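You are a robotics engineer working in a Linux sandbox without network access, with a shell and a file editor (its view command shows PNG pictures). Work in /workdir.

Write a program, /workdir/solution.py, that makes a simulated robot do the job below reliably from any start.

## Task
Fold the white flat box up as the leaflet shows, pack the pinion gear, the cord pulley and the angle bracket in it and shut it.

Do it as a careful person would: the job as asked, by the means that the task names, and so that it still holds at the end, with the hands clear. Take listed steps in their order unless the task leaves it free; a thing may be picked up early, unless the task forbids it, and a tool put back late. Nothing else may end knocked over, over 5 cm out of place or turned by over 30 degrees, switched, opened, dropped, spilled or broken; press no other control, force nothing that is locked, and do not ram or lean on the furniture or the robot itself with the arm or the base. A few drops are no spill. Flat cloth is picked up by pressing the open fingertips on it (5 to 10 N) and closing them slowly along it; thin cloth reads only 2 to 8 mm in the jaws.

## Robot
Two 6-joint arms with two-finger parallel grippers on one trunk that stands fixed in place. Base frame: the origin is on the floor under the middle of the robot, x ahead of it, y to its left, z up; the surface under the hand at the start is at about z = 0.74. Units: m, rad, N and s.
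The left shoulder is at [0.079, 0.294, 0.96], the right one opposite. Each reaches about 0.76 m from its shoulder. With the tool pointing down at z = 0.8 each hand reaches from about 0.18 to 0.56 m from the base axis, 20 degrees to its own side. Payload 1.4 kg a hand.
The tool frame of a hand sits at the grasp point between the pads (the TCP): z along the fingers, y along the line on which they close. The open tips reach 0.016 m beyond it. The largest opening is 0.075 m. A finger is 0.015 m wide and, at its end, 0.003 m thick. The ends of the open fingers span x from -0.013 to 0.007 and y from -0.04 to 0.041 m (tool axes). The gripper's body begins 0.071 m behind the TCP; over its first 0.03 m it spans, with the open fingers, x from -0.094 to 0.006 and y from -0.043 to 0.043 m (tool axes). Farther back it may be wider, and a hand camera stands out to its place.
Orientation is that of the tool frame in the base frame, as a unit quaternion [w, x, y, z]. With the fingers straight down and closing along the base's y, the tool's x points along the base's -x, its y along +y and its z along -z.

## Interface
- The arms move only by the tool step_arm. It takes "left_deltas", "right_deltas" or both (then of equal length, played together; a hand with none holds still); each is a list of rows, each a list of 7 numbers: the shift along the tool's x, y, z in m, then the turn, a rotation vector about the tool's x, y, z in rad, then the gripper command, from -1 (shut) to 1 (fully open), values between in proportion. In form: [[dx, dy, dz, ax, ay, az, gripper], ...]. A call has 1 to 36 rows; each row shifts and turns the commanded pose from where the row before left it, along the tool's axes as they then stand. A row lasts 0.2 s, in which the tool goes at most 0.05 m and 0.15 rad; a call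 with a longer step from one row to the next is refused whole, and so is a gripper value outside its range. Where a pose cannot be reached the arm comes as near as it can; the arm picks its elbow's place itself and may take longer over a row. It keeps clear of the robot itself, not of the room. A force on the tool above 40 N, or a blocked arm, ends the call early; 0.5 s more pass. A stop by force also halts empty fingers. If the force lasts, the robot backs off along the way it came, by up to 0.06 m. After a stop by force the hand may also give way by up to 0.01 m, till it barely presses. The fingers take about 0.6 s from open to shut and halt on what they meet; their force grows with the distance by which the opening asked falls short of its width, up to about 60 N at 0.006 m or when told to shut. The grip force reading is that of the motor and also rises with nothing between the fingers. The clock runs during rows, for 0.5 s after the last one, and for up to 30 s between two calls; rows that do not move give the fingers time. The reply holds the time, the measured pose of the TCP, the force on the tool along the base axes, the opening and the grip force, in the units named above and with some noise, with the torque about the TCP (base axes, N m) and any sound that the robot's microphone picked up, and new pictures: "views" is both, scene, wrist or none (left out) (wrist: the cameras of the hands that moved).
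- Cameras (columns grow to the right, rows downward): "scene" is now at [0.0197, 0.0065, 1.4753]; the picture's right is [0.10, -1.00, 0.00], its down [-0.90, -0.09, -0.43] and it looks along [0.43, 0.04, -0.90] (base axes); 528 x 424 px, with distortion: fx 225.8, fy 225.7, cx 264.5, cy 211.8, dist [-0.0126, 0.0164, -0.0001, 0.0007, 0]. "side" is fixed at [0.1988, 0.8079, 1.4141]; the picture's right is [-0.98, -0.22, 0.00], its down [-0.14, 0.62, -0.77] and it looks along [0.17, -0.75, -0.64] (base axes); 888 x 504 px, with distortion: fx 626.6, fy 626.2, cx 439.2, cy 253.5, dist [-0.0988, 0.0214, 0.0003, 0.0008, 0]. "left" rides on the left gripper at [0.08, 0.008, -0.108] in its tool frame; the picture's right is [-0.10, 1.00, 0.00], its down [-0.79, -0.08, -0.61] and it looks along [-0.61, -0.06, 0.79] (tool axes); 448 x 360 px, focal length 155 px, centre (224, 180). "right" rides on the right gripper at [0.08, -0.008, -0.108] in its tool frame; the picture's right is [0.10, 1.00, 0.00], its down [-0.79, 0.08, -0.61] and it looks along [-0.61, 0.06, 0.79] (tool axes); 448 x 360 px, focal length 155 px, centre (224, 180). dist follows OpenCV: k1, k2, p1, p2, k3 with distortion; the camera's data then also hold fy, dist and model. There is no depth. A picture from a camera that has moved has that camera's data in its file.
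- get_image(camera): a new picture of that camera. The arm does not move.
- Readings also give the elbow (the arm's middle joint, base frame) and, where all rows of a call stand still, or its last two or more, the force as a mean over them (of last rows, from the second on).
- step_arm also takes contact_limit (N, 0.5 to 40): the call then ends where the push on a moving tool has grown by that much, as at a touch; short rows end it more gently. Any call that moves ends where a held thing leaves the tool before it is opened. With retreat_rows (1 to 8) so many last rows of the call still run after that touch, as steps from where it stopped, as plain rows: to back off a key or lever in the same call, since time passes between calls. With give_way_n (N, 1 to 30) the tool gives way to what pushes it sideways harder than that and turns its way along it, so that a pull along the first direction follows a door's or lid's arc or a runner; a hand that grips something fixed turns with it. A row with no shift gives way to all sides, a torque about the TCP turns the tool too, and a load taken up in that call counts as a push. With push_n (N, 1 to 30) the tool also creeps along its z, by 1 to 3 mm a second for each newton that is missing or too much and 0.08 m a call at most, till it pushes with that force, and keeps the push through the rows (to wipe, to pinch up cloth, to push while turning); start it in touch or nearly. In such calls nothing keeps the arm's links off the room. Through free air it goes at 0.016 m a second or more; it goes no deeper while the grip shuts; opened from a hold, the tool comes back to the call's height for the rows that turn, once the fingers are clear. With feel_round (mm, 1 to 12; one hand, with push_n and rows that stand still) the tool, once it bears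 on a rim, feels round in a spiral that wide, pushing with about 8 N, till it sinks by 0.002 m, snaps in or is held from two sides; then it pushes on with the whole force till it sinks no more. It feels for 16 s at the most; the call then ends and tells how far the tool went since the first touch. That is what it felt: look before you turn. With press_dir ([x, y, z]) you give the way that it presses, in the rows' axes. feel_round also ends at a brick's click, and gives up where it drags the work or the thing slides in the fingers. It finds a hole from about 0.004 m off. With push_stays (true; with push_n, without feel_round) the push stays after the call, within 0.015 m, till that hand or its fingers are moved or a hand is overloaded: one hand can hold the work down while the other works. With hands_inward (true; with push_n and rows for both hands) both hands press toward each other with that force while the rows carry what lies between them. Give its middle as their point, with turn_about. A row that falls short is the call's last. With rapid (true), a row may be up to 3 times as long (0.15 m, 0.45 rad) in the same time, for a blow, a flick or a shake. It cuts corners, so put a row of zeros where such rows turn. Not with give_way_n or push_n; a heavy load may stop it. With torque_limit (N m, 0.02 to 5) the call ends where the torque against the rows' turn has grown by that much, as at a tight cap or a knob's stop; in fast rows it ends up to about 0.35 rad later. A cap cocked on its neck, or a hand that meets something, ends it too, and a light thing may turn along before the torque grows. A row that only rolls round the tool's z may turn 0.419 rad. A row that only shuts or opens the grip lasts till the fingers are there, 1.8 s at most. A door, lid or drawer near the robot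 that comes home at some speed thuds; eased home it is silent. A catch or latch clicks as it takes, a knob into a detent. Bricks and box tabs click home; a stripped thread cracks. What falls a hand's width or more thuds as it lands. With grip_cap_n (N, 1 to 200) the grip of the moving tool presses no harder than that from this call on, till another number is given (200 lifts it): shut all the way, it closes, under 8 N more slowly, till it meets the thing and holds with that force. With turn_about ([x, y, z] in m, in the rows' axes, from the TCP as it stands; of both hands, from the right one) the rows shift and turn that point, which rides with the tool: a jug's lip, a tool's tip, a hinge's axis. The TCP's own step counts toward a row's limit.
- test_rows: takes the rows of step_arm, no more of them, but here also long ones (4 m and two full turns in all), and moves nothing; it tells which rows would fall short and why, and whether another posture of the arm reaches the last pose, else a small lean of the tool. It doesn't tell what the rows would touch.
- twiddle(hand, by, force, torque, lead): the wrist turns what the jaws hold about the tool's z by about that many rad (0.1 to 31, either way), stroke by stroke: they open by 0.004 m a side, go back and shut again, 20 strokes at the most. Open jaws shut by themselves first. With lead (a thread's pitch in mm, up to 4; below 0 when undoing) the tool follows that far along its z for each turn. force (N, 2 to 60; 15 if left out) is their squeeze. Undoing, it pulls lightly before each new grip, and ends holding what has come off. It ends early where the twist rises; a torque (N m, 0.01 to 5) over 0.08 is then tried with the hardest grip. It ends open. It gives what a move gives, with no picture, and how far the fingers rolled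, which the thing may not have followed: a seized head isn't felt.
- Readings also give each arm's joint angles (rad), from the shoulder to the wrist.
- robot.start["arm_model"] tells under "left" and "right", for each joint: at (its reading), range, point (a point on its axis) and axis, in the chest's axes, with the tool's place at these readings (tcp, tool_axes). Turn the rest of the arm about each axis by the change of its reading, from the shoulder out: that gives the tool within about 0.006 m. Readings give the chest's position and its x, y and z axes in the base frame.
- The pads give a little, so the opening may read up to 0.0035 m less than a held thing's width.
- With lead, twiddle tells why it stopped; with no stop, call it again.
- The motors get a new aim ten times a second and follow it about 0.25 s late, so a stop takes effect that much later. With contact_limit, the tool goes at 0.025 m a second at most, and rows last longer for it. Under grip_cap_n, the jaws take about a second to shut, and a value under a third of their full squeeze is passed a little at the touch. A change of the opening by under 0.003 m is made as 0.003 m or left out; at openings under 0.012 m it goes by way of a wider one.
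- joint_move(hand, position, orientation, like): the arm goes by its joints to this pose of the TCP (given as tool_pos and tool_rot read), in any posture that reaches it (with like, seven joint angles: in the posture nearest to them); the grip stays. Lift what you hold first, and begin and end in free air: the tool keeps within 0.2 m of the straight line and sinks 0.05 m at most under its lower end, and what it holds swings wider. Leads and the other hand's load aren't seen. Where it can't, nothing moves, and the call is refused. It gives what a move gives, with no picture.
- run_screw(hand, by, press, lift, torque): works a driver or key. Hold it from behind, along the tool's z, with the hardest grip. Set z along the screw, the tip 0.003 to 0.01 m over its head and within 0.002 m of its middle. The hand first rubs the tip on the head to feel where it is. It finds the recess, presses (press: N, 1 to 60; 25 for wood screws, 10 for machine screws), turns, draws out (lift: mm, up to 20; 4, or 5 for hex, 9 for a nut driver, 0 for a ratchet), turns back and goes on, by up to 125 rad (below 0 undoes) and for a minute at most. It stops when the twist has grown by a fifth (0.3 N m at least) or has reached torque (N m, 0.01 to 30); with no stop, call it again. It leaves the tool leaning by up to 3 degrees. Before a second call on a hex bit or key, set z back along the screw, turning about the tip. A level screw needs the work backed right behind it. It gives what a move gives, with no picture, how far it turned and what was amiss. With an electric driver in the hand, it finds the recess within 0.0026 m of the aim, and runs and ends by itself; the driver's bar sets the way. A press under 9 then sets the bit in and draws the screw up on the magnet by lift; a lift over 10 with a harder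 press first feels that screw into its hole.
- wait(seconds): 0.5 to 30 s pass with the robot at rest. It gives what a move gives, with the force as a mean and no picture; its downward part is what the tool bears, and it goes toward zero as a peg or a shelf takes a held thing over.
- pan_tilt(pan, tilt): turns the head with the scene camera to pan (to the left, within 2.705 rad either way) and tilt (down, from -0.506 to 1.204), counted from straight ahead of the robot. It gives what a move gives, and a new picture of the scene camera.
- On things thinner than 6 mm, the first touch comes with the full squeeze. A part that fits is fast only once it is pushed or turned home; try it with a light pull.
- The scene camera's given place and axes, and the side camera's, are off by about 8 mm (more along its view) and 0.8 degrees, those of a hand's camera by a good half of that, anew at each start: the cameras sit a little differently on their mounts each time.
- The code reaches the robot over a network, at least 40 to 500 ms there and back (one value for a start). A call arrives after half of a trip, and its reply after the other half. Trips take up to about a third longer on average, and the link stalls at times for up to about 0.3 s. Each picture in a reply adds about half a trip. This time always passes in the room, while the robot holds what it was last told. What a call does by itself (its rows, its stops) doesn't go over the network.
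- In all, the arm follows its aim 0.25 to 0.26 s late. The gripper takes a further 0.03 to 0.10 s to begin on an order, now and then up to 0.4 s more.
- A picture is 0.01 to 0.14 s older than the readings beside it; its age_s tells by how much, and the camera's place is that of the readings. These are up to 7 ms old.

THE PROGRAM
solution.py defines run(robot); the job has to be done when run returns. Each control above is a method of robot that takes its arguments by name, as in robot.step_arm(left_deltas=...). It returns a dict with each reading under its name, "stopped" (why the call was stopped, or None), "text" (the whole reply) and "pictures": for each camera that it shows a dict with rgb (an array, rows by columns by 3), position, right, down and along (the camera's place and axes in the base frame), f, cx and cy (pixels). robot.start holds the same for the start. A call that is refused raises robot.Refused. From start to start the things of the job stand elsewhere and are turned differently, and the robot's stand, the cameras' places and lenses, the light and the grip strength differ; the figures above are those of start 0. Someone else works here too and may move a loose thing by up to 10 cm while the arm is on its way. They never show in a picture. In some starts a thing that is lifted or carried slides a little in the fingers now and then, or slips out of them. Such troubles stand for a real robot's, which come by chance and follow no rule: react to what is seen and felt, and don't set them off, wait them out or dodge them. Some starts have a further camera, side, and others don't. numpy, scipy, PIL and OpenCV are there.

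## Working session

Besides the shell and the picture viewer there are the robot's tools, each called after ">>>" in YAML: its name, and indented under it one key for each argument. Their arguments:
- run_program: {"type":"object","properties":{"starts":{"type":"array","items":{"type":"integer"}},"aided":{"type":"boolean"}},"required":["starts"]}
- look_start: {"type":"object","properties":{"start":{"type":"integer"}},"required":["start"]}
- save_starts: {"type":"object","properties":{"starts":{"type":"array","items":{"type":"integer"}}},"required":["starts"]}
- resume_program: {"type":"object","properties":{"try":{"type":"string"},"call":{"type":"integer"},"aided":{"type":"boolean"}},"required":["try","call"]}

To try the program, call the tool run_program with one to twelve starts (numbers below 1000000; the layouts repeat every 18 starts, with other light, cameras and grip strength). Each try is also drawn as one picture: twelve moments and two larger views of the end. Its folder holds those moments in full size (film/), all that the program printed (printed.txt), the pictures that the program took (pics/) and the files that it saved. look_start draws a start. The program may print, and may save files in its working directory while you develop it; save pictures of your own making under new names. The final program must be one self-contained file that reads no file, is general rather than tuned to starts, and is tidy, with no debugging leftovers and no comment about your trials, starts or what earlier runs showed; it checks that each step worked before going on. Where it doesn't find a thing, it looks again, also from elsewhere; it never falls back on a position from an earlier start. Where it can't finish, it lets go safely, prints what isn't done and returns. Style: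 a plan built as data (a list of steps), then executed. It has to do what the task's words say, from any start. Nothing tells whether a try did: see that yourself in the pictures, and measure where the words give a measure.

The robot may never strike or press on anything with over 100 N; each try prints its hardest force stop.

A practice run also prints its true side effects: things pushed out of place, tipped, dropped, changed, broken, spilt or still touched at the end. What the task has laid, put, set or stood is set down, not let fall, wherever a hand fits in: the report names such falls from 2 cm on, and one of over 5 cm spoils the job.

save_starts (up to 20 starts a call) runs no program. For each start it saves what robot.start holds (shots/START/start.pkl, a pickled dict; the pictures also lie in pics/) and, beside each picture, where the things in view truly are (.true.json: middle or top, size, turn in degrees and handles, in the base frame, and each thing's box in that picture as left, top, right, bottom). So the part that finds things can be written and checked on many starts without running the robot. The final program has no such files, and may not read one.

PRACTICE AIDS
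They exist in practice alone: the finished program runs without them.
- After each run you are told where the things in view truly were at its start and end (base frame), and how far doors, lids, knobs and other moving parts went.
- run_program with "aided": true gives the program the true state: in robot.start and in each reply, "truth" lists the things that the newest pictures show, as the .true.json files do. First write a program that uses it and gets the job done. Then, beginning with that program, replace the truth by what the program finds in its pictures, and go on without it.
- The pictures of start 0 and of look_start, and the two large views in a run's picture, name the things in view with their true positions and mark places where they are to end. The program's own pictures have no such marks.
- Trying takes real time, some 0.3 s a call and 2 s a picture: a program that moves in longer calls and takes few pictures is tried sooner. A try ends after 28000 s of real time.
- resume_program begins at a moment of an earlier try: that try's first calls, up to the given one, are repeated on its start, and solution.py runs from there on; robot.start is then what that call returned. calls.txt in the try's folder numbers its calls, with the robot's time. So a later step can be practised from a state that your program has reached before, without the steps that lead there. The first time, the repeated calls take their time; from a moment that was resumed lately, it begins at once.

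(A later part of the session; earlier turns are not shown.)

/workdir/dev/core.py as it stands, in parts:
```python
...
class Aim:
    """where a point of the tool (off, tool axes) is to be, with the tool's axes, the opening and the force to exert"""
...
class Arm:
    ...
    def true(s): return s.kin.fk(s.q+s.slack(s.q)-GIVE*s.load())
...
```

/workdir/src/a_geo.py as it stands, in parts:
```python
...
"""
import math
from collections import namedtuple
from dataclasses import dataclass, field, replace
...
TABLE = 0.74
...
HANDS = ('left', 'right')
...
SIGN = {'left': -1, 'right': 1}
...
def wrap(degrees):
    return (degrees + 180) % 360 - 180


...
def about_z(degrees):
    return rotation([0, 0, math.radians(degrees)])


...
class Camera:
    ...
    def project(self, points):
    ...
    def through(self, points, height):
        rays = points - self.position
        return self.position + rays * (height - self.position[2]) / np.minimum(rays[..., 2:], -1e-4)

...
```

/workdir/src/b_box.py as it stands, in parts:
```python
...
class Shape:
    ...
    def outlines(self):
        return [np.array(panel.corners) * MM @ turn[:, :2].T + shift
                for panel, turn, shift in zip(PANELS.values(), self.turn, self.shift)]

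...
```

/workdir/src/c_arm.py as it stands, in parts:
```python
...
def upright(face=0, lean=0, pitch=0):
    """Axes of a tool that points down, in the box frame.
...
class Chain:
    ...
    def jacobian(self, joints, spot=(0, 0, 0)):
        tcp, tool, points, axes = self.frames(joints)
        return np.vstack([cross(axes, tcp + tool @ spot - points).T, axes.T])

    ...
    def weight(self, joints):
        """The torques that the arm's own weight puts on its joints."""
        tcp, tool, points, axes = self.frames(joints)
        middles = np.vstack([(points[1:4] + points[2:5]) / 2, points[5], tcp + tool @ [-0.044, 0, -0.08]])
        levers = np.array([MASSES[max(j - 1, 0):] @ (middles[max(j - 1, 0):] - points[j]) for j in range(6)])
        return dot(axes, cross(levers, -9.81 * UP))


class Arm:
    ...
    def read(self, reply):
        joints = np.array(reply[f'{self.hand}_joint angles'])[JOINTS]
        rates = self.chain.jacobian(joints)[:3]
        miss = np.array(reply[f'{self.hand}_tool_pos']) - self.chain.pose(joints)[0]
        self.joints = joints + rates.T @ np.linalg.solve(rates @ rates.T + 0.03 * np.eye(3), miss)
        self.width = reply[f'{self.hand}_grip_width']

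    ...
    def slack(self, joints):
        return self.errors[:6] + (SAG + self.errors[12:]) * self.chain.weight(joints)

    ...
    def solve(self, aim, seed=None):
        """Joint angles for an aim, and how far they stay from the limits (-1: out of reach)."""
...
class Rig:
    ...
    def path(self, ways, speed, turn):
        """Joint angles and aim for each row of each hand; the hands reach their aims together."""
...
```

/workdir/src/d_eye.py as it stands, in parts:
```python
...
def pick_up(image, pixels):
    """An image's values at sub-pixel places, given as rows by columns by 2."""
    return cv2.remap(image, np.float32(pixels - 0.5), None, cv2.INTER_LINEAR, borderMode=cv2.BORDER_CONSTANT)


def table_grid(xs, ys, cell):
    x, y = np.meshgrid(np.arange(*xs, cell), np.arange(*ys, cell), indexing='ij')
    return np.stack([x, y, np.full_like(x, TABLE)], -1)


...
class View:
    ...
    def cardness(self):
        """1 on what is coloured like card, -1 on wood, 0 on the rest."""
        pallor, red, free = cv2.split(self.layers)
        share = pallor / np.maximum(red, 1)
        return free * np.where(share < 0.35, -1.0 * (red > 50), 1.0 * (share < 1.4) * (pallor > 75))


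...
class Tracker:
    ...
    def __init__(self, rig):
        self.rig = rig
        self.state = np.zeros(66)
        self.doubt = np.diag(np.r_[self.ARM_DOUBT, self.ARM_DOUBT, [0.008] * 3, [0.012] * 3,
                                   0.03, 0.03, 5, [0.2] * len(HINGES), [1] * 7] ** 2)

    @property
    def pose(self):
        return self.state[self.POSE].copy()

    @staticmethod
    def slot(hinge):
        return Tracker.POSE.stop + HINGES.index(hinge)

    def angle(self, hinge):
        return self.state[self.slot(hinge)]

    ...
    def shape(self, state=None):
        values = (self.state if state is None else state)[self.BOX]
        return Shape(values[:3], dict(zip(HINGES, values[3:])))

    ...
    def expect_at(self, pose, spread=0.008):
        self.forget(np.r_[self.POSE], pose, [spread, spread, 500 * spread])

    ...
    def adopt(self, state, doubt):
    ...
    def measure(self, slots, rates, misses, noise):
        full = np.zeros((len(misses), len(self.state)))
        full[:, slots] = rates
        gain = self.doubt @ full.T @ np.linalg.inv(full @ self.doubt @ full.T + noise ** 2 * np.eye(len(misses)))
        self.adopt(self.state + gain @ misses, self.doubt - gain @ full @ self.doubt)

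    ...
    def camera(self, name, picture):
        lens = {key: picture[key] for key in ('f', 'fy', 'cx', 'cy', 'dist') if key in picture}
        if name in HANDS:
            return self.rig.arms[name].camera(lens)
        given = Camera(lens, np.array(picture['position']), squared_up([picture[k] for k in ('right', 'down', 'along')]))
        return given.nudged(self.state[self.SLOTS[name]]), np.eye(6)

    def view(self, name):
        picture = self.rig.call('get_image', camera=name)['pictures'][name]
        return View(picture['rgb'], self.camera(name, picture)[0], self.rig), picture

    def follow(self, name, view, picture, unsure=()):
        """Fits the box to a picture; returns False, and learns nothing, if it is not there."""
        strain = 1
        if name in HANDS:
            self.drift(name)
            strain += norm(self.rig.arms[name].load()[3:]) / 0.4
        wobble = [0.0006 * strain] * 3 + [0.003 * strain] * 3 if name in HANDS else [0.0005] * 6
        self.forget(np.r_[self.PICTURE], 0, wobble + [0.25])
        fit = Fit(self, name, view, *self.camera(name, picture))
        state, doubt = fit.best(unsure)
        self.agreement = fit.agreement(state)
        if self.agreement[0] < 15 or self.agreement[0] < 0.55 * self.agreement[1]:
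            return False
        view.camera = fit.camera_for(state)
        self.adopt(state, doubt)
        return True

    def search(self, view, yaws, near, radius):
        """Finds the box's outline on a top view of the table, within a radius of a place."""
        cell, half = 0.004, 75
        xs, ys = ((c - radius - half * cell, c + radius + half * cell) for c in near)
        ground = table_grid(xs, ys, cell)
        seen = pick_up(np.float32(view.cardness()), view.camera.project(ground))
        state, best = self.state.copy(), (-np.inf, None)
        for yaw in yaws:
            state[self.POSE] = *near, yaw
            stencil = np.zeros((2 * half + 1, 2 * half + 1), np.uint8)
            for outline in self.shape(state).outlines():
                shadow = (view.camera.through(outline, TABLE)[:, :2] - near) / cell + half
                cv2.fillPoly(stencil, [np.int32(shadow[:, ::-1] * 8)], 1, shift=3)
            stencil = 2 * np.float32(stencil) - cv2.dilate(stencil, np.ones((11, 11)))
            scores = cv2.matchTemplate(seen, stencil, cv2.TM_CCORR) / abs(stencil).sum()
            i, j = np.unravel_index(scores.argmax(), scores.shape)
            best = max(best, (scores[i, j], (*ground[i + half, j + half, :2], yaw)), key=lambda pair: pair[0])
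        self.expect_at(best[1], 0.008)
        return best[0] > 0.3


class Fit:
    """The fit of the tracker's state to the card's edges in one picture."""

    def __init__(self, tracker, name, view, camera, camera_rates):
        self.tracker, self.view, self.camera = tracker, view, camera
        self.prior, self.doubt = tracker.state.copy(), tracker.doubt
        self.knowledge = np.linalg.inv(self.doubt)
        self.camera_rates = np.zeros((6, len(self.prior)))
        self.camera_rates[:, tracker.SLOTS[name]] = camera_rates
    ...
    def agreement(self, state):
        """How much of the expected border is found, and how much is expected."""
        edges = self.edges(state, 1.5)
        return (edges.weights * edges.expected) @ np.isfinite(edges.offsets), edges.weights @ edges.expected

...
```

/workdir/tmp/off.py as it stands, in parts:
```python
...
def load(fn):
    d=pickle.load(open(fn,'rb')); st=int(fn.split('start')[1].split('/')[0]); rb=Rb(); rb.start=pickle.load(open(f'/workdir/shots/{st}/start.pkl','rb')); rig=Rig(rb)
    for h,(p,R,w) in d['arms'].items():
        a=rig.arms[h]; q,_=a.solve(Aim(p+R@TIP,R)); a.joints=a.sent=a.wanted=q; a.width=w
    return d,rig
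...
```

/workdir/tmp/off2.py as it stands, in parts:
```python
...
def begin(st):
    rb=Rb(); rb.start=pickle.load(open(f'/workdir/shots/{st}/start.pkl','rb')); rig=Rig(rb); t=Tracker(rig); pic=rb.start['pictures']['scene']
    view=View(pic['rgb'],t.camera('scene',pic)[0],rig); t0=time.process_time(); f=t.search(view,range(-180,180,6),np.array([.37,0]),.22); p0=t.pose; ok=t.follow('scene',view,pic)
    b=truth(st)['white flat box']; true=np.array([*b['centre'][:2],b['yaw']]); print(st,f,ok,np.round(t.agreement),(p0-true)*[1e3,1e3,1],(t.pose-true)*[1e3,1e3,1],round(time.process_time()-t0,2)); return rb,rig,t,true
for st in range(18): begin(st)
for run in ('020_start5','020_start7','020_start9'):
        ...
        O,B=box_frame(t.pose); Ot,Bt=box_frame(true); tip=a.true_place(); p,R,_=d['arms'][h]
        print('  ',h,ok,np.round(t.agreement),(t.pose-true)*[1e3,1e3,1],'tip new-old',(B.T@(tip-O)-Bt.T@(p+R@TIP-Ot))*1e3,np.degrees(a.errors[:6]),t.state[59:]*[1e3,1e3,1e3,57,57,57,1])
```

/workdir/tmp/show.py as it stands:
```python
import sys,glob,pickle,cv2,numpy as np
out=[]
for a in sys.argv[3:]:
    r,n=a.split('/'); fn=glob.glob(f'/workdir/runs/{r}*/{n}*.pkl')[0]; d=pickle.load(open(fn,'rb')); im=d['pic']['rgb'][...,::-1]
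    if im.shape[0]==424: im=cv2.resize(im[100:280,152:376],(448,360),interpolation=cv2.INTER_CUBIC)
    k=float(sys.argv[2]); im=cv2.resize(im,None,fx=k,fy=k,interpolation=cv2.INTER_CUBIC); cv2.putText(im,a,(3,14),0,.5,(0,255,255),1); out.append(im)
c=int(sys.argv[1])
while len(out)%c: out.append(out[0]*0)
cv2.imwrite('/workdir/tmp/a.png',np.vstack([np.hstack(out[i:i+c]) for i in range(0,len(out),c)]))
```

```bash
cd /workdir && for r in 033 036 038 039 040; do echo == $r; cut -c1-200 runs/${r}_start5/printed.txt | head -24; done; grep -n "for x in ((28" runs/036_start5/solution.py runs/038_start5/solution.py | cut -c1-260
```

```text
== 033
108 tilted l[-88  29  31] F[0 0 4] w2.2 g54 r[ -53 -157    3] F[1 0 0] w41.0 g0 fw=1 box[370 -31 753] -1 t3
109 under l[-88  29  31] F[0 0 3] w2.2 g54 r[ -48 -127    4] F[ 0  2 -2] w41.0 g0 fw=1 box[370 -30 753] -1 t3
111 rests l[-85  28  80] F[0 1 2] w24.8 g0 r[ -49 -126    2] F[0 0 1] w22.0 g0 fw=1 box[371 -17 744] -2 t2
   dz 1.3
112 held l[ -1 -77   3] F[  1   0 -23] w0.0 g41 r[ -42 -143    2] F[0 0 0] w22.3 g0 fw=-0 wt=6 iw=5 box[370 -14 742] -2 t0
114 A42 k1.00 l[ -1 -78   4] F[  0  -1 -23] w0.0 g41 r[ -43 -121   25] F[-1  6  0] w12.2 g2 fw=-0 wt=42 iw=14 box[370 -14 742] -2 t0
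116 A75 k0.86 l[ -2 -78   3] F[  0  -1 -23] w0.0 g42 r[ -43 -103   33] F[ 0  5 -1] w12.2 g2 fw=-0 wt=78 iw=11 box[370 -14 742] -2 t0
118 A102 k0.73 l[ -2 -78   3] F[  0  -1 -23] w0.0 g42 r[-44 -92  33] F[ 0  6 -4] w12.2 g1 fw=-0 wt=96 iw=10 box[370 -14 742] -2 t0
120 pinched l[ -2 -77   3] F[  0   0 -24] w0.0 g41 r[ -46 -109   21] F[ 0  1 -2] w2.2 g54 fw=-0 wt=63 iw=3 box[370 -14 742] -2 t0
   dz -2.8
to 52
124 lifted l[-12  35   3] F[  1   0 -21] w0.0 g41 r[-48 -80  48] F[0 4 6] w2.2 g54 fw=42 wt=67 iw=2 box[370 -14 741] -2 t0
126 rest l[-12  34   3] F[  1   0 -21] w0.0 g41 r[-47 -97  79] F[0 0 2] w28.1 g0 fw=19 wt=56 iw=1 box[370 -14 741] -2 t0
MARK raised call 126 clock 284.0
129 up l[-13  33   3] F[  1  -2 -18] w0.0 g41 r[ -5 -70  29] F[ 0 10 -3] w46.4 g17 fw=74 wt=51 iw=1 lfe=86 ls=81 box[370 -14 741] -2 t0
   !! 130 ['stopped in row 3 (right hand): the held thing left the tool; the commanded pose is now the measured one']
130 roll55 l[-15  32   5] F[0 0 0] w0.0 g41 r[ -5 -47  55] F[0 0 0] w36.4 g0 fw=47 wt=46 iw=-0 lfe=79 ls=81 box[371  14 742] -2 t0
132 roll42 l[-14  34   2] F[  1  -1 -20] w0.0 g41 r[ -5 -33  32] F[ 0  0 -1] w33.5 g0 fw=43 wt=48 iw=-0 lfe=78 ls=81 box[371  14 741] -2 t0
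134 roll33 l[-12  35   3] F[  1  -1 -21] w0.0 g41 r[ -9 -43  14] F[0 0 0] w33.5 g0 fw=43 wt=48 iw=-0 lfe=78 ls=81 box[371  14 741] -2 t0
136 roll25 l[-12  35   3] F[  1   0 -21] w0.0 g41 r[ -9 -46   9] F[ 0  0 -5] w27.7 g0 fw=28 wt=53 iw=-0 lfe=78 ls=81 box[371  14 741] -2 t0
138 roll20 l[-12  35   3] F[  1   0 -21] w0.0 g41 r[ -7 -48   9] F[  0   0 -10] w21.6 g4 fw=26 wt=62 iw=2 lfe=78 ls=81 box[371  14 741] -2 t0
140 pinch l[-12  35   3] F[  1   0 -21] w0.0 g41 r[ -7 -59  12] F[  0   0 -10] w15.8 g12 fw=30 wt=68 iw=2 lfe=78 ls=81 box[371  14 741] -2 t0
142 shut l[-12  35   3] F[  1   0 -21] w0.0 g41 r[ -7 -54  23] F[  1   0 -14] w6.8 g54 fw=53 wt=50 iw=-5 lfe=79 ls=80 box[371  14 741] -2 t0
144 down l[-12  35   3] F[  1   0 -21] w0.0 g41 r[ -7 -53  23] F[  1   0 -27] w6.8 g54 fw=52 wt=50 iw=-5 lfe=79 ls=80 box[371  14 741] -2 t0
== 036
129 up58 k1.00 l[-13  33   3] F[  1  -1 -18] w0.0 g41 r[ -6 -78  28] F[0 4 2] w64.4 g2 fw=63 wt=56 iw=1 lfe=83 ls=81 box[370 -14 742] -2 t0
131 up88 k0.93 l[-13  33   2] F[  1  -2 -18] w0.0 g42 r[ -7 -62  31] F[ 0  7 -2] w64.4 g2 fw=92 wt=52 iw=1 lfe=101 ls=81 box[370 -14 741] -2 t0
133 rolled l[-13  33   2] F[  1  -2 -18] w0.0 g41 r[ -4 -62  28] F[  0   0 -16] w23.8 g9 fw=90 wt=53 iw=78 lfe=94 ls=83 box[370 -14 741] -2 t0
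134 more 13 l[-13  33   2] F[  1  -2 -18] w0.0 g42 r[ -4 -63  25] F[  0   0 -16] w21.2 g5 fw=90 wt=56 iw=86 lfe=93 ls=84 box[370 -14 741] -2 t0
   !! 135 ['stopped in row 1 (right hand): the held thing left the tool; the commanded pose is now the measured one']
135 more 16 l[-15  29   9] F[  1  -3 -21] w0.0 g41 r[ -6 -53  18] F[ 0  0 -1] w20.9 g4 fw=88 wt=67 iw=88 lfe=89 ls=86 box[370 -13 742] -2 t0
MARK rolled call 135 clock 298.4
   !! 137 ['stopped in row 5 (right hand): the held thing left the tool; the commanded pose is now the measured one']
138 pry8 l[  8 105  97] F[ 0 -2 -7] w0.0 g41 r[ -4 -54  10] F[ 0  0 -1] w19.8 g2 fw=88 wt=77 iw=92 lfe=89 ls=88 box[371 -10 741] -2 t0
   !! 139 ['stopped in row 5 (right hand): the held thing left the tool; the commanded pose is now the measured one']
140 pry15 l[  7 105  97] F[ 0 -2 -7] w0.0 g42 r[ -2 -53  10] F[ 0  0 -1] w17.3 g5 fw=91 wt=70 iw=105 lfe=90 ls=88 box[373  -8 741] -2 t0
   !! 141 ['stopped in row 5 (right hand): the held thing left the tool; the commanded pose is now the measured one']
142 pry20 l[  7 105  97] F[ 0 -2 -7] w0.0 g41 r[ -2 -50  26] F[ 0  0 -1] w11.2 g35 fw=90 wt=70 iw=107 lfe=89 ls=88 box[373  -5 742] -2 t0
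144 pry24 l[  7 105  97] F[ 0 -2 -7] w0.0 g41 r[  0 -52  38] F[ 0 -1 -8] w16.9 g14 fw=91 wt=75 iw=106 lfe=90 ls=88 box[373  -6 741] -2 t0
MARK pried call 144 clock 310.1
   !! 145 ['heard: click, click']
146 free l[  7 105  97] F[ 0 -2 -7] w0.0 g41 r[ -3 -66  72] F[0 0 7] w27.0 g0 fw=89 wt=80 iw=98 lfe=89 ls=88 box[372  -8 742] -3 t0
149 front left side=88 right side=88? box[372  -8 742] -3 t0
MARK front call 149 clock 317.3
== 038
129 up58 k1.00 l[-13  33   3] F[  1  -1 -18] w0.0 g41 r[ -6 -78  28] F[0 4 3] w64.4 g3 fw=62 wt=56 iw=1 lfe=83 ls=81 box[370 -14 742] -2 t0
131 up85 k0.93 l[-13  33   2] F[  1  -2 -18] w0.0 g42 r[ -7 -64  31] F[ 0  6 -1] w64.4 g2 fw=89 wt=53 iw=1 lfe=95 ls=81 box[370 -14 741] -2 t0
132 narrow l[-13  33   3] F[  1  -2 -18] w0.0 g41 r[ -3 -62  29] F[0 4 1] w31.7 g1 fw=92 wt=52 iw=1 lfe=99 ls=81 box[370 -14 741] -2 t0
134 roll(28, 44, 28, 1.5, -8) l[-11  35   3] F[  0   0 -20] w0.0 g41 r[ -5 -66  24] F[ 0  2 -8] w28.8 g1 fw=86 wt=74 iw=5 lfe=96 ls=83 box[370 -14 741] -2 t0
136 roll(28, 31, 25.6, -1.5, -14) l[-11  35   3] F[  0   0 -20] w0.0 g41 r[ -6 -69  23] F[ -1   0 -16] w26.6 g3 fw=82 wt=96 iw=10 lfe=89 ls=90 box[370 -14 741] -2 t0
138 roll(28, 13, 21.4, 0, -14) l[-11  35   3] F[  0   0 -20] w0.0 g41 r[ -6 -66  31] F[ -1   2 -21] w21.2 g3 fw=83 wt=95 iw=14 lfe=89 ls=90 box[370 -14 741] -2 t0
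140 roll(26, 0, 16, 1, -13) l[-11  35   3] F[  0   0 -20] w0.0 g41 r[ -6 -62  30] F[ -1   1 -18] w17.6 g10 fw=88 wt=98 iw=32 lfe=89 ls=90 box[370 -14 741] -2 t0
142 roll(22, -5, 9, 0, -14) l[-11  35   3] F[  0   0 -20] w0.0 g41 r[ -6 -61  29] F[ -1   0 -18] w13.0 g36 fw=89 wt=98 iw=57 lfe=89 ls=90 box[370 -14 741] -2 t0
144 roll(20, -8, 6, 0, -18) l[-11  35   3] F[  0   0 -21] w0.0 g41 r[ -7 -59  29] F[ -1   0 -25] w13.3 g55 fw=89 wt=98 iw=57 lfe=89 ls=90 box[370 -14 741] -2 t0
MARK pinched call 144 clock 304.6
146 free l[-11  35   3] F[  0   0 -20] w0.0 g42 r[ -4 -62  79] F[0 0 2] w23.8 g0 fw=50 wt=57 iw=31 lfe=84 ls=87 box[371 -14 741] -2 t0
149 front left side=87? right side=86? box[368  -7 742] -2 t0
MARK front call 149 clock 313.6
== 039
129 up58 k1.00 l[-13  34   3] F[  1  -1 -19] w0.0 g41 r[ -5 -78  29] F[0 4 3] w64.4 g2 fw=62 wt=56 iw=1 lfe=83 ls=81 box[370 -14 742] -2 t1
131 up85 k0.92 l[-13  33   3] F[  1  -2 -18] w0.0 g41 r[ -6 -64  32] F[ 0  6 -1] w64.4 g2 fw=89 wt=53 iw=1 lfe=95 ls=81 box[370 -14 741] -2 t0
132 narrow l[-13  34   3] F[  1  -2 -18] w0.0 g41 r[ -4 -62  29] F[0 4 0] w37.4 g1 fw=92 wt=52 iw=1 lfe=99 ls=81 box[370 -14 741] -2 t0
134 roll(28, 38, 34, 1.5, -7) l[-12  34   3] F[  0   0 -20] w0.0 g42 r[ -5 -66  23] F[ 0  1 -7] w34.6 g1 fw=87 wt=76 iw=6 lfe=97 ls=84 box[370 -14 741] -2 t0
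136 roll(28, 25, 31, -1.5, -12) l[-12  34   3] F[  0   1 -20] w0.0 g42 r[ -6 -69  22] F[ -1   0 -15] w32.0 g3 fw=82 wt=95 iw=12 lfe=89 ls=90 box[370 -14 741] -2 t0
138 roll(26, 8, 29, -1, -11) l[-12  34   3] F[  0   0 -20] w0.0 g41 r[ -6 -69  29] F[ -1   0 -17] w28.8 g1 fw=83 wt=92 iw=22 lfe=89 ls=90 box[370 -14 741] -2 t0
140 roll(22, 0, 26, 0, -9) l[-12  34   3] F[  0   0 -20] w0.0 g42 r[ -6 -64  19] F[ 0  0 -9] w25.6 g2 fw=88 wt=98 iw=43 lfe=89 ls=90 box[370 -14 741] -2 t0
142 roll(20, 0, 17, 0, -6) l[-12  34   3] F[  0   0 -20] w0.0 g41 r[ -4 -64  18] F[ 0  0 -5] w18.7 g14 fw=88 wt=98 iw=58 lfe=89 ls=90 box[370 -14 741] -2 t0
144 roll(20, 0, 6, 0, -5) l[-12  34   3] F[  0   0 -20] w0.0 g42 r[ -4 -59  18] F[ 0 -1 -5] w15.8 g43 fw=90 wt=83 iw=78 lfe=90 ls=90 box[370 -14 741] -2 t0
MARK pinched call 144 clock 304.6
147 pry8 10.7 l[-10 123  52] F[0 1 2] w0.0 g41 r[ -5 -54  40] F[ -1   0 -13] w15.8 g36 fw=91 wt=76 iw=88 lfe=93 ls=89 box[372 -10 741] -1 t0
149 pry16 14.2 l[-10 123  52] F[0 1 2] w0.0 g41 r[ -5 -56  40] F[  0   1 -10] w15.1 g8 fw=91 wt=70 iw=107 lfe=90 ls=89 box[372  -9 741] -1 t0
151 pry24 18.2 l[-10 123  52] F[0 1 2] w0.0 g41 r[ -4 -55  31] F[ 0  2 -6] w19.1 g11 fw=91 wt=73 iw=107 lfe=90 ls=89 box[373  -6 741] -2 t0
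MARK pried call 151 clock 312.8
153 free l[-10 123  52] F[0 1 2] w0.0 g41 r[ -5 -62  89] F[1 0 3] w27.0 g0 fw=89 wt=77 iw=102 lfe=90 ls=89 box[373  -8 741] -3 t0
156 front left side=89? right side=88? box[373  -8 741] -3 t0
MARK front call 156 clock 320.6
== 040
   !! 157 ['heard: click, click']
158 seated r[ -4 -60  40] F[  0   0 -23] w0.0 g42 fw=89 wt=88 iw=91 box[373  -8 742] -3 t0
160 free r[  1 -61  86] F[-1  1  5] w0.0 g42 fw=89 wt=88 iw=91 box[373  -8 742] -3 t0
165 turned r[  7.6 -77.5  63.5] F[-2.4 -0.7  6.6] w25.2 g0 right side=91 box[357  -3 742] -89 t0
angle bracket 0.0274
angle bracket [0.361, -0.051, 0.754] [ 0.366 -0.051  0.74 ]
cord pulley 0.0367
cord pulley [0.339, -0.297, 0.75] [ 0.33 -0.3 ]
cord pulley 0.0367
cord pulley [0.359, -0.004, 0.753] [ 0.365 -0.003  0.74 ]
pinion gear 0.0392
pinion gear [0.361, 0.041, 0.754] [0.364 0.045 0.74 ]
MARK packed call 203 clock 403.3
207 tilted l[-91 -17  24] F[0 0 1] w2.2 g54 r[147 151  16] F[-1  0  0] w34.2 g0 bw=0 l=0 rlw=0 box[348  -3 742] -88 t0
210 level l[-90 -12  23] F[  0   1 -12] w2.2 g54 r[109 148  34] F[0 0 0] w34.2 g0 bw=0 l=-0 rlw=0 box[353  -4 741] -88 t0
212 up60 l[-90 -12  23] F[  0   1 -12] w2.2 g54 r[105 111  96] F[ 0  0 -1] w34.2 g0 bw=0 l=-0 rlw=0 box[353  -4 741] -88 t0
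214 up108 l[-90 -12  23] F[  0   1 -13] w2.2 g54 r[108  20 107] F[-1  2  0] w34.2 g0 bw=0 l=-0? rlw=0 box[353  -4 741] -88 t0
MARK up call 214 clock 423.2
215 wing pinched l[-90 -12  23] F[  0   1 -13] w2.2 g54 r[ 91  40 115] F[-1  2 -1] w0.0 g41 bw=0 l=-0? rlw=0 box[353  -4 741] -88 t0
216 wing turned l[-90 -12  23] F[  0   1 -13] w2.2 g54 r[ 76  56 114] F[ 1 -2  2] w0.0 g42 bw=0 l=-0 rlw=0 box[353  -4 741] -88 t0
218 wing rest l[-90 -12  23] F[  0   1 -13] w2.2 g54 r[103  75 148] F[-1  2 -4] w29.9 g0 bw=0 l=-0? rlw=0 box[353  -4 741] -88 t0
MARK wing call 218 clock 433.7
Traceback (most recent call last):
runs/038_start5/solution.py:473:        for x in ((28,44,28,1.5,-8),(28,31,25.6,-1.5,-14),(28,13,21.4,0,-14),(26,0,16,1,-13),(22,-5,9,0,-14),(20,-8,6,0,-18)):
```

```bash
cd /workdir && python3 - <<'E'
p='src/d_eye.py'; s=open(p).read()
s=s.replace("""                                   0.03, 0.03, 5, [0.2] * len(HINGES), [1] * 7] ** 2)
""","""                                   0.03, 0.03, 5, [0.2] * len(HINGES), [1] * 7] ** 2)
        for hand in HANDS:
            self.trust_readings(hand)

    def trust_readings(self, hand):
        \"\"\"A hand may be turned by degrees from its reading, but its tips are off by millimetres only.\"\"\"
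        arm = self.rig.arms[hand]
        joints, _ = arm.solve(Aim([0.33, -0.17 * SIGN[hand], TABLE], about_z(SQUARE) @ upright()))
        rates = arm.chain.jacobian(joints)[:3]
        rates, miss = np.c_[rates, np.zeros((3, 6)), rates * arm.chain.weight(joints)], -rates @ arm.slack(joints)
        self.measure(self.SLOTS[hand], rates, miss, 0.004)
""")
a=s.index("    def search("); b=s.index("class Fit:")
s=s[:a]+'''    def candidates(self, view, yaws, near, radius):
        """The likeliest poses of the box within a radius of a place, from a top view of the table."""
        cell, half = 0.004, 75
        ground = table_grid(*((c - radius - half * cell, c + radius + half * cell) for c in near), cell)
        seen = pick_up(np.float32(view.cardness()), view.camera.project(ground))
        state, found = self.state.copy(), []
        for yaw in yaws:
            state[self.POSE] = *near, yaw
            stencil = np.zeros((2 * half + 1, 2 * half + 1), np.uint8)
            for outline in self.shape(state).outlines():
                shadow = (view.camera.through(outline, TABLE)[:, :2] - near) / cell + half
                cv2.fillPoly(stencil, [np.int32(shadow[:, ::-1] * 8)], 1, shift=3)
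            scores = cv2.matchTemplate(seen, 2 * np.float32(stencil) - cv2.dilate(stencil, np.ones((11, 11))), cv2.TM_CCORR)
            i, j = np.unravel_index(scores.argmax(), scores.shape)
            found.append((scores[i, j], *ground[i + half, j + half, :2], yaw))
        poses = []
        for _, *pose in sorted(found, reverse=True):
            if all(abs(wrap(pose[2] - other[2])) > 15 for other in poses):
                poses.append(pose)
        return poses[:4]

    def locate(self, name, view, picture, yaws, near, radius):
        """Looks for the box afresh; returns whether it was found."""
        known, best, most = (self.state.copy(), self.doubt.copy()), None, 0
        for pose in self.candidates(view, yaws, np.array(near), radius):
            self.expect_at(pose)
            if self.follow(name, copy.copy(view), picture, needed=0.7) and self.agreement[0] > most:
                best, most = (self.state, self.doubt), self.agreement[0]
            self.adopt(known[0].copy(), known[1])
        self.adopt(*(best or known))
        return best is not None


'''+s[b:]
s=s.replace("def follow(self, name, view, picture, unsure=()):","def follow(self, name, view, picture, unsure=(), needed=0.55):").replace("self.agreement[0] < 0.55 * self","self.agreement[0] < needed * self")
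open(p,'w').write(s)
p='src/a_geo.py'; s=open(p).read(); s=s.replace("import math\n","import copy\nimport math\n"); open(p,'w').write(s)
p='tmp/off2.py'; s=open(p).read()
s=s.replace("f=t.search(view,range(-180,180,6),np.array([.37,0]),.22); p0=t.pose; ok=t.follow('scene',view,pic)","ok=f=t.locate('scene',view,pic,range(-180,180,6),[.37,0],.22); p0=t.pose").replace("for st in range(18): begin(st)","for st in (1,12,15): begin(st)").replace(",t.state[59:]*[1e3,1e3,1e3,57,57,57,1])",")")
open(p,'w').write(s)
E
OMP_NUM_THREADS=1 python3 tmp/off2.py
cat > tmp/col.py <<'E'
import sys; sys.path.insert(0,'/workdir/tmp'); from off import *
import json
crops=[]
for st in range(18):
    d=pickle.load(open(f'/workdir/shots/{st}/start.pkl','rb')); line=f'{st:2d}'
    for cam in ('scene','left','right'):
        rgb=np.float32(d['pictures'][cam]['rgb'])+1; R,Gr,B=rgb.transpose(2,0,1); w=(B<.7*R)&(R>90); line+=f' |{cam[0]} w{np.median(R[w]/Gr[w]):.2f},{np.median(B[w]/Gr[w]):.2f}'
        for t in json.load(open(f'/workdir/shots/{st}/pics/000_{cam}.true.json'))['things']:
            if t['name'] in ('pinion gear','cord pulley','angle bracket'):
                l,tp,r,b=t['box']; x,y=(l+r)//2,(tp+b)//2; c=rgb[max(y-2,0):y+3,max(x-2,0):x+3].reshape(-1,3); c=np.median(c,0); line+=f" {t['name'].split()[1][0]}{c[0]/c[1]:.1f},{c[2]/c[1]:.2f},{c.max():.0f}"
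    print(line)
E
python3 tmp/col.py; python3 tmp/show.py 2 2 040/167 020_start7/078
```

```text
1 True True [19. 41.] [ 9.46 20.64  0.82] [ 9.46 20.64  0.82] 0.33
12 False False [16. 34.] [-276.   71.   94.] [-276.   71.   94.] 0.29
15 False False [ 2. 25.] [-294.   26.   86.] [-294.   26.   86.] 0.28
5 True True [20. 57.] [ 5.93 -9.57 -0.01] [ 5.93 -9.57 -0.01] 0.26
   left True [131. 132.] [ 1.27 -5.35  0.16] tip new-old [1.48 4.55 6.2 ] [ 0.28 -1.16  0.41 -1.61  0.66 -0.3 ]
   left True [106. 115.] [ 0.88 -2.46 -0.01] tip new-old [-1.27 -1.75  1.55] [ 0.27 -1.76  1.19 -2.14  0.66 -0.64]
   left True [129. 137.] [ 0.42 -2.14 -0.11] tip new-old [0.06 0.49 0.51] [ 0.35 -1.6   0.91 -2.02  1.08 -0.6 ]
   left True [125. 127.] [ 1.19 -2.89 -0.01] tip new-old [-0.53 -1.17 -0.72] [ 0.47 -1.53  0.77 -2.08  1.15 -0.32]
   left True [125. 129.] [ 1.09 -2.63 -0.03] tip new-old [0.12 0.3  0.21] [ 0.46 -1.47  0.79 -2.09  1.1  -0.41]
   right True [101. 104.] [ 0.89 -2.23 -0.01] tip new-old [2.37 0.71 2.85] [-0.83  0.49 -1.5   1.7  -0.2   1.1 ]
   right True [109. 121.] [-0.91 -2.58 -0.38] tip new-old [ 2.58  8.4  -4.79] [-1.31 -0.12 -1.28  2.2  -0.69  1.09]
   right True [105. 116.] [-3.36 -3.73 -0.83] tip new-old [ 3.09  2.33 -5.66] [-1.63 -0.56 -0.25  1.8  -0.78  1.35]
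   right True [110. 113.] [-3.35 -3.44 -0.9 ] tip new-old [-2.09  1.07  0.94] [-1.5  -0.55 -0.19  1.58 -0.74  1.56]
   right True [114. 115.] [-3.51 -3.69 -0.91] tip new-old [ 0.4  -0.69  0.31] [-1.51 -0.48 -0.1   1.54 -0.74  1.5 ]
7 True True [28. 71.] [-17.89  -7.95  -1.09] [-17.89  -7.95  -1.09] 0.25
   left True [151. 154.] [-11.    -6.26  -1.16] tip new-old [-1.99  8.35  8.12] [ 0.96 -0.47 -1.04  1.64  1.71  1.24]
   left True [106. 114.] [-12.57  -5.99  -0.82] tip new-old [ 0.52 -1.73  0.4 ] [ 1.04 -0.81 -0.23  1.49  1.59  1.74]
   left True [130. 135.] [-15.14  -5.43  -0.58] tip new-old [-2.63  2.38 -1.89] [ 1.04 -1.01  0.26  1.32  1.64  2.  ]
   left True [122. 123.] [-15.01  -5.2   -0.48] tip new-old [1.25 2.18 1.25] [ 1.1  -1.03  0.38  1.12  1.65  2.17]
   left True [126. 128.] [-14.89  -4.76  -0.55] tip new-old [-0.05  1.11  0.52] [ 1.09 -1.05  0.36  1.17  1.74  2.09]
   right True [140. 144.] [-6.65  0.51  0.47] tip new-old [-10.91   5.7    7.48] [ 1.63 -2.72  2.66 -2.89  0.69  3.83]
   right True [126. 135.] [-3.45  3.81  0.9 ] tip new-old [ 1.71 -1.46  0.57] [ 1.55 -2.72  2.24 -3.58  0.61  2.87]
   right True [122. 138.] [-2.15  4.4   1.15] tip new-old [-0.49  1.2   1.02] [ 1.71 -2.85  1.95 -3.67  1.08  2.87]
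   right True [122. 123.] [-0.49  6.59  1.26] tip new-old [-0.29 -1.91 -1.59] [ 1.95 -2.56  1.36 -3.48  1.1   3.04]
   right True [130. 132.] [-0.54  6.6   1.25] tip new-old [-0.36 -0.58 -0.02] [ 1.99 -2.61  1.33 -3.48  1.11  3.06]
9 True True [33. 56.] [-3.66  2.28 -0.48] [-3.66  2.28 -0.48] 0.27
   left True [140. 144.] [ 3.66  3.33 -0.61] tip new-old [11.06  2.94  8.91] [ 0.68 -2.25  1.69 -2.85  1.01  1.01]
   left True [121. 139.] [ 5.76 -1.97 -0.41] tip new-old [-3.76 -2.82  0.49] [ 0.62 -2.02  1.25 -3.26  0.63  1.23]
   left True [144. 148.] [ 5.59 -1.46 -0.46] tip new-old [1.92 0.74 0.82] [ 0.6  -2.02  1.11 -3.24  0.8   1.18]
   left True [124. 129.] [ 6.36 -2.23 -0.4 ] tip new-old [-0.82 -2.54 -1.24] [ 0.73 -1.88  0.9  -3.22  0.82  1.41]
   left True [130. 135.] [ 6.27 -2.26 -0.38] tip new-old [-0.85 -1.14  0.3 ] [ 0.75 -1.93  0.9  -3.18  0.82  1.36]
   right True [146. 150.] [ 4.2  -3.1  -0.59] tip new-old [-0.52  3.76  6.61] [-1.44 -0.56 -0.55 -0.08 -1.39 -2.  ]
   right True [107. 111.] [ 3.66 -3.59 -0.7 ] tip new-old [ 0.14 -2.02  0.22] [-1.38 -0.99  0.15 -0.56 -1.46 -1.91]
   right True [102. 108.] [ 2.95 -4.09 -0.79] tip new-old [ 0.22  0.33 -0.5 ] [-1.48 -1.    0.41 -0.78 -1.44 -1.9 ]
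   right True [128. 130.] [ 2.88 -4.13 -0.85] tip new-old [-0.8  -0.6  -0.46] [-1.41 -1.03  0.5  -0.93 -1.48 -1.78]
   right True [115. 121.] [ 2.86 -4.2  -0.84] tip new-old [-0.23 -0.33  0.25] [-1.39 -1.04  0.53 -0.96 -1.48 -1.81]Traceback (most recent call last):
  File "/workdir/tmp/col.py", line 10, in <module>
    l,tp,r,b=t['box']; x,y=(l+r)//2,(tp+b)//2; c=rgb[max(y-2,0):y+3,max(x-2,0):x+3].reshape(-1,3); c=np.median(c,0); line+=f" {t['name'].split()[1][0]}{c[0]/c[1]:.1f},{c[2]/c[1]:.2f},{c.max():.0f}"
             ~^^^^^^^
KeyError: 'box'
```

View /workdir/tmp/a.png

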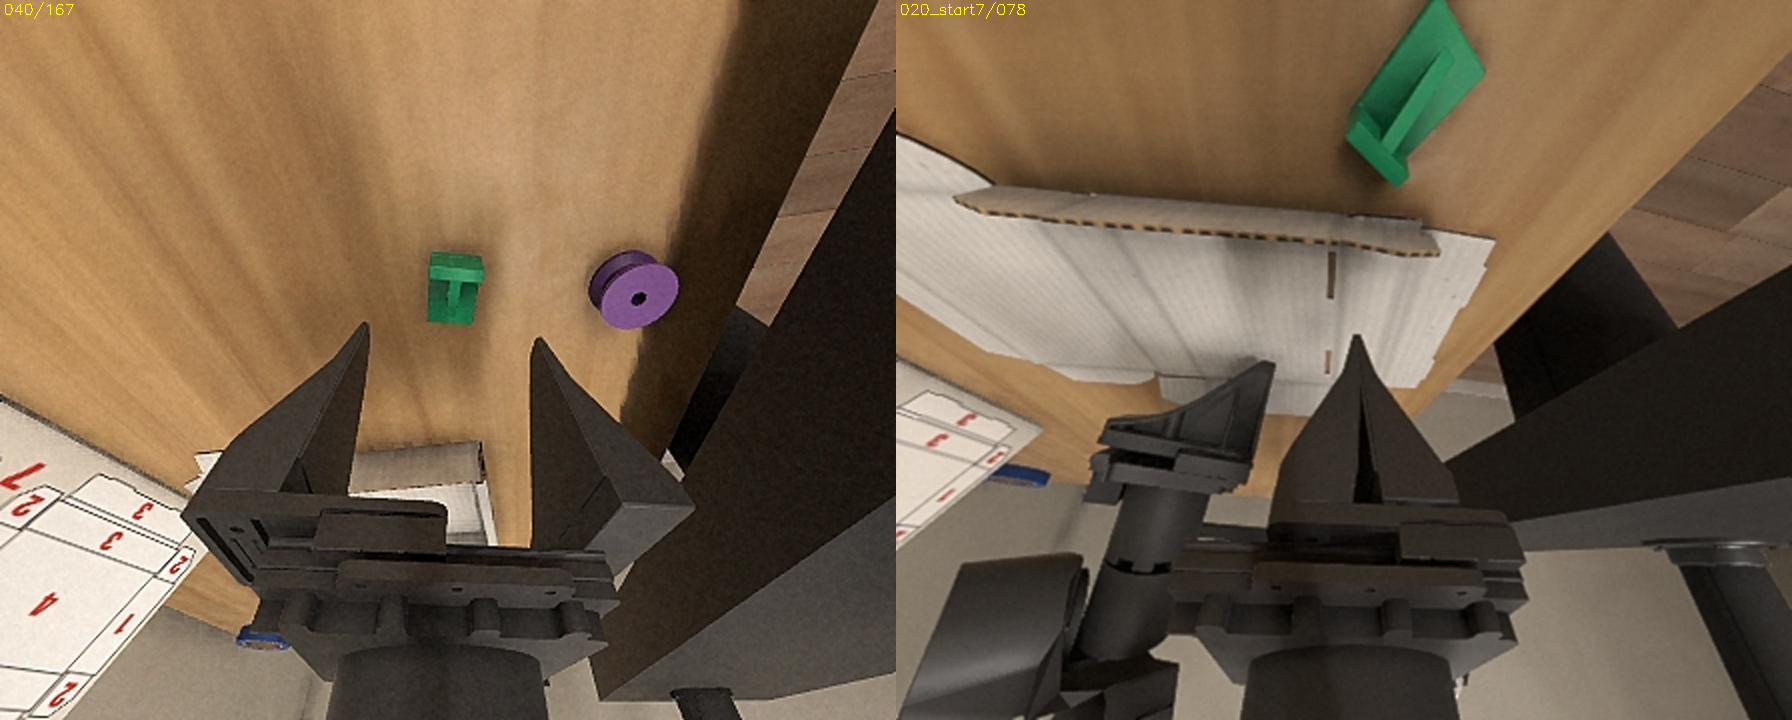

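```bash
cd /workdir && sed -i "s/if t\['name'\] in ('pinion gear','cord pulley','angle bracket'):/if t['name'] in ('pinion gear','cord pulley','angle bracket') and 'box' in t:/" tmp/col.py && python3 tmp/col.py
```

```text
 0 |s w1.19,0.69 g1.9,0.48,182 p1.4,1.69,120 |l w1.25,0.68 g1.8,0.59,201 p1.4,1.53,121 b0.4,0.67,123 |r w1.30,0.66 g2.2,0.28,173 p1.5,1.63,127 b0.3,0.63,124
 1 |s w1.23,0.77 g1.9,0.40,170 b0.4,0.66,143 |l w1.28,0.67 g1.7,0.37,256 p1.5,1.60,162 b0.4,0.67,190 |r w1.22,0.68 g2.0,0.33,207 p1.4,1.63,127 b0.3,0.69,157
 2 |s w1.21,0.71 p1.5,1.85,139 b0.3,0.68,131 |l w1.26,0.67 p1.5,1.67,134 b0.4,0.61,138 |r w1.25,0.70 p1.5,1.70,136 b0.2,0.56,80
 3 |s w1.31,0.68 g2.1,0.36,202 p1.6,1.71,130 b0.4,0.69,128 |l w1.32,0.67 g2.0,0.39,222 p1.6,1.71,140 b0.1,0.50,56 |r w1.24,0.72 g2.0,0.36,163 p1.5,1.91,130 b0.4,0.72,148
 4 |s w1.22,0.69 g1.9,0.42,193 p1.5,1.75,124 b0.3,0.64,138 |l w1.23,0.69 g1.7,0.61,217 p1.4,1.65,130 b0.4,0.70,132 |r w1.21,0.70 g1.9,0.37,173 p1.4,1.76,132 b0.3,0.67,143
 5 |s w1.26,0.79 g2.1,0.39,159 p1.5,1.65,132 b0.4,0.66,105 |l w1.28,0.67 g2.0,0.35,173 p1.3,1.37,67 b0.4,0.67,128 |r w1.31,0.67 g2.2,0.25,148 p1.2,1.18,88 b0.3,0.65,130
 6 |s w1.20,0.70 g1.9,0.46,175 p1.4,1.73,123 b0.4,0.72,153 |l w1.19,0.70 g1.7,0.55,224 p1.3,1.57,140 b0.5,0.77,189 |r w1.21,0.70 g2.0,0.33,175 p1.4,1.70,138 b0.5,0.76,197
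 7 |s w1.22,0.70 g1.9,0.40,174 p1.4,1.78,119 b0.3,0.69,131 |l w1.22,0.69 g1.9,0.44,200 p1.4,1.66,128 b0.3,0.68,124 |r w1.29,0.68 g2.4,0.12,115 p1.6,1.74,115 b0.5,0.73,169
 8 |s w1.26,0.69 g2.0,0.36,195 p1.5,1.64,105 b0.4,0.64,129 |l w1.23,0.69 g1.9,0.44,177 p1.4,1.66,113 b0.4,0.57,65 |r w1.20,0.69 g2.0,0.31,132 p1.5,1.79,102 b0.3,0.68,137
 9 |s w1.24,0.71 g1.9,0.40,205 p1.5,1.69,140 b0.4,0.65,143 |l w1.26,0.67 g1.9,0.32,253 p1.5,1.61,172 b0.4,0.65,191 |r w1.30,0.68 g2.0,0.38,220 p1.6,1.69,161 b0.4,0.67,175
10 |s w1.21,0.70 g1.9,0.43,171 p1.4,1.64,138 |l w1.26,0.68 g1.9,0.39,231 p1.4,1.58,168 b0.4,0.57,84 |r w1.21,0.71 g2.0,0.32,169 p1.4,1.76,153 b0.1,0.65,86
11 |s w1.23,0.72 g1.9,0.44,199 p1.5,1.79,163 b1.0,1.04,56 |l w1.17,0.74 g1.7,0.56,208 p1.2,1.50,204 b0.4,0.79,165 |r w1.19,0.75 g2.0,0.34,178 p1.4,1.74,177 b0.3,0.75,144
12 |s w1.25,0.65 g1.9,0.36,201 p1.5,1.60,138 b0.4,0.62,157 |l w1.26,0.64 p1.5,1.64,146 b0.3,0.59,115 |r w1.28,0.63 g2.2,0.27,164 p1.5,1.60,141 b0.4,0.64,174
13 |s w1.25,0.70 g1.9,0.43,142 p1.5,1.66,116 b0.4,0.69,144 |l w1.24,0.68 g2.0,0.30,205 p1.4,1.56,131 b0.5,0.72,195 |r w1.20,0.71 g2.1,0.28,140 p1.5,1.85,120 b0.4,0.74,179
14 |s w1.21,0.70 g1.9,0.44,167 p1.4,1.68,146 b1.0,0.92,50 |l w1.26,0.68 g2.1,0.35,158 p1.3,1.46,153 b0.2,0.54,56 |r w1.28,0.68 g2.2,0.27,172 p1.5,1.62,97 b0.3,0.63,110
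15 |s w1.24,0.71 g2.0,0.42,202 p1.5,1.73,107 b0.3,0.65,142 |l w1.25,0.69 g2.1,0.34,191 p1.6,1.76,95 b0.2,0.60,88 |r w1.24,0.69 g2.0,0.38,174 p1.5,1.77,106 b0.3,0.67,144
16 |s w1.22,0.67 g1.9,0.40,215 p1.4,1.60,123 b0.3,0.64,107 |l w1.21,0.69 g1.8,0.43,229 p1.4,1.70,139 b0.3,0.65,106 |r w1.19,0.68 g1.9,0.31,197 p1.4,1.72,153 b0.2,0.61,109
17 |s w1.23,0.71 g1.2,0.78,102 p1.5,1.76,146 b0.3,0.66,123 |l w1.27,0.70 g1.8,0.43,190 b0.2,0.61,96 |r w1.24,0.71 g1.9,0.39,195 p1.5,1.77,163 b0.3,0.67,136
```

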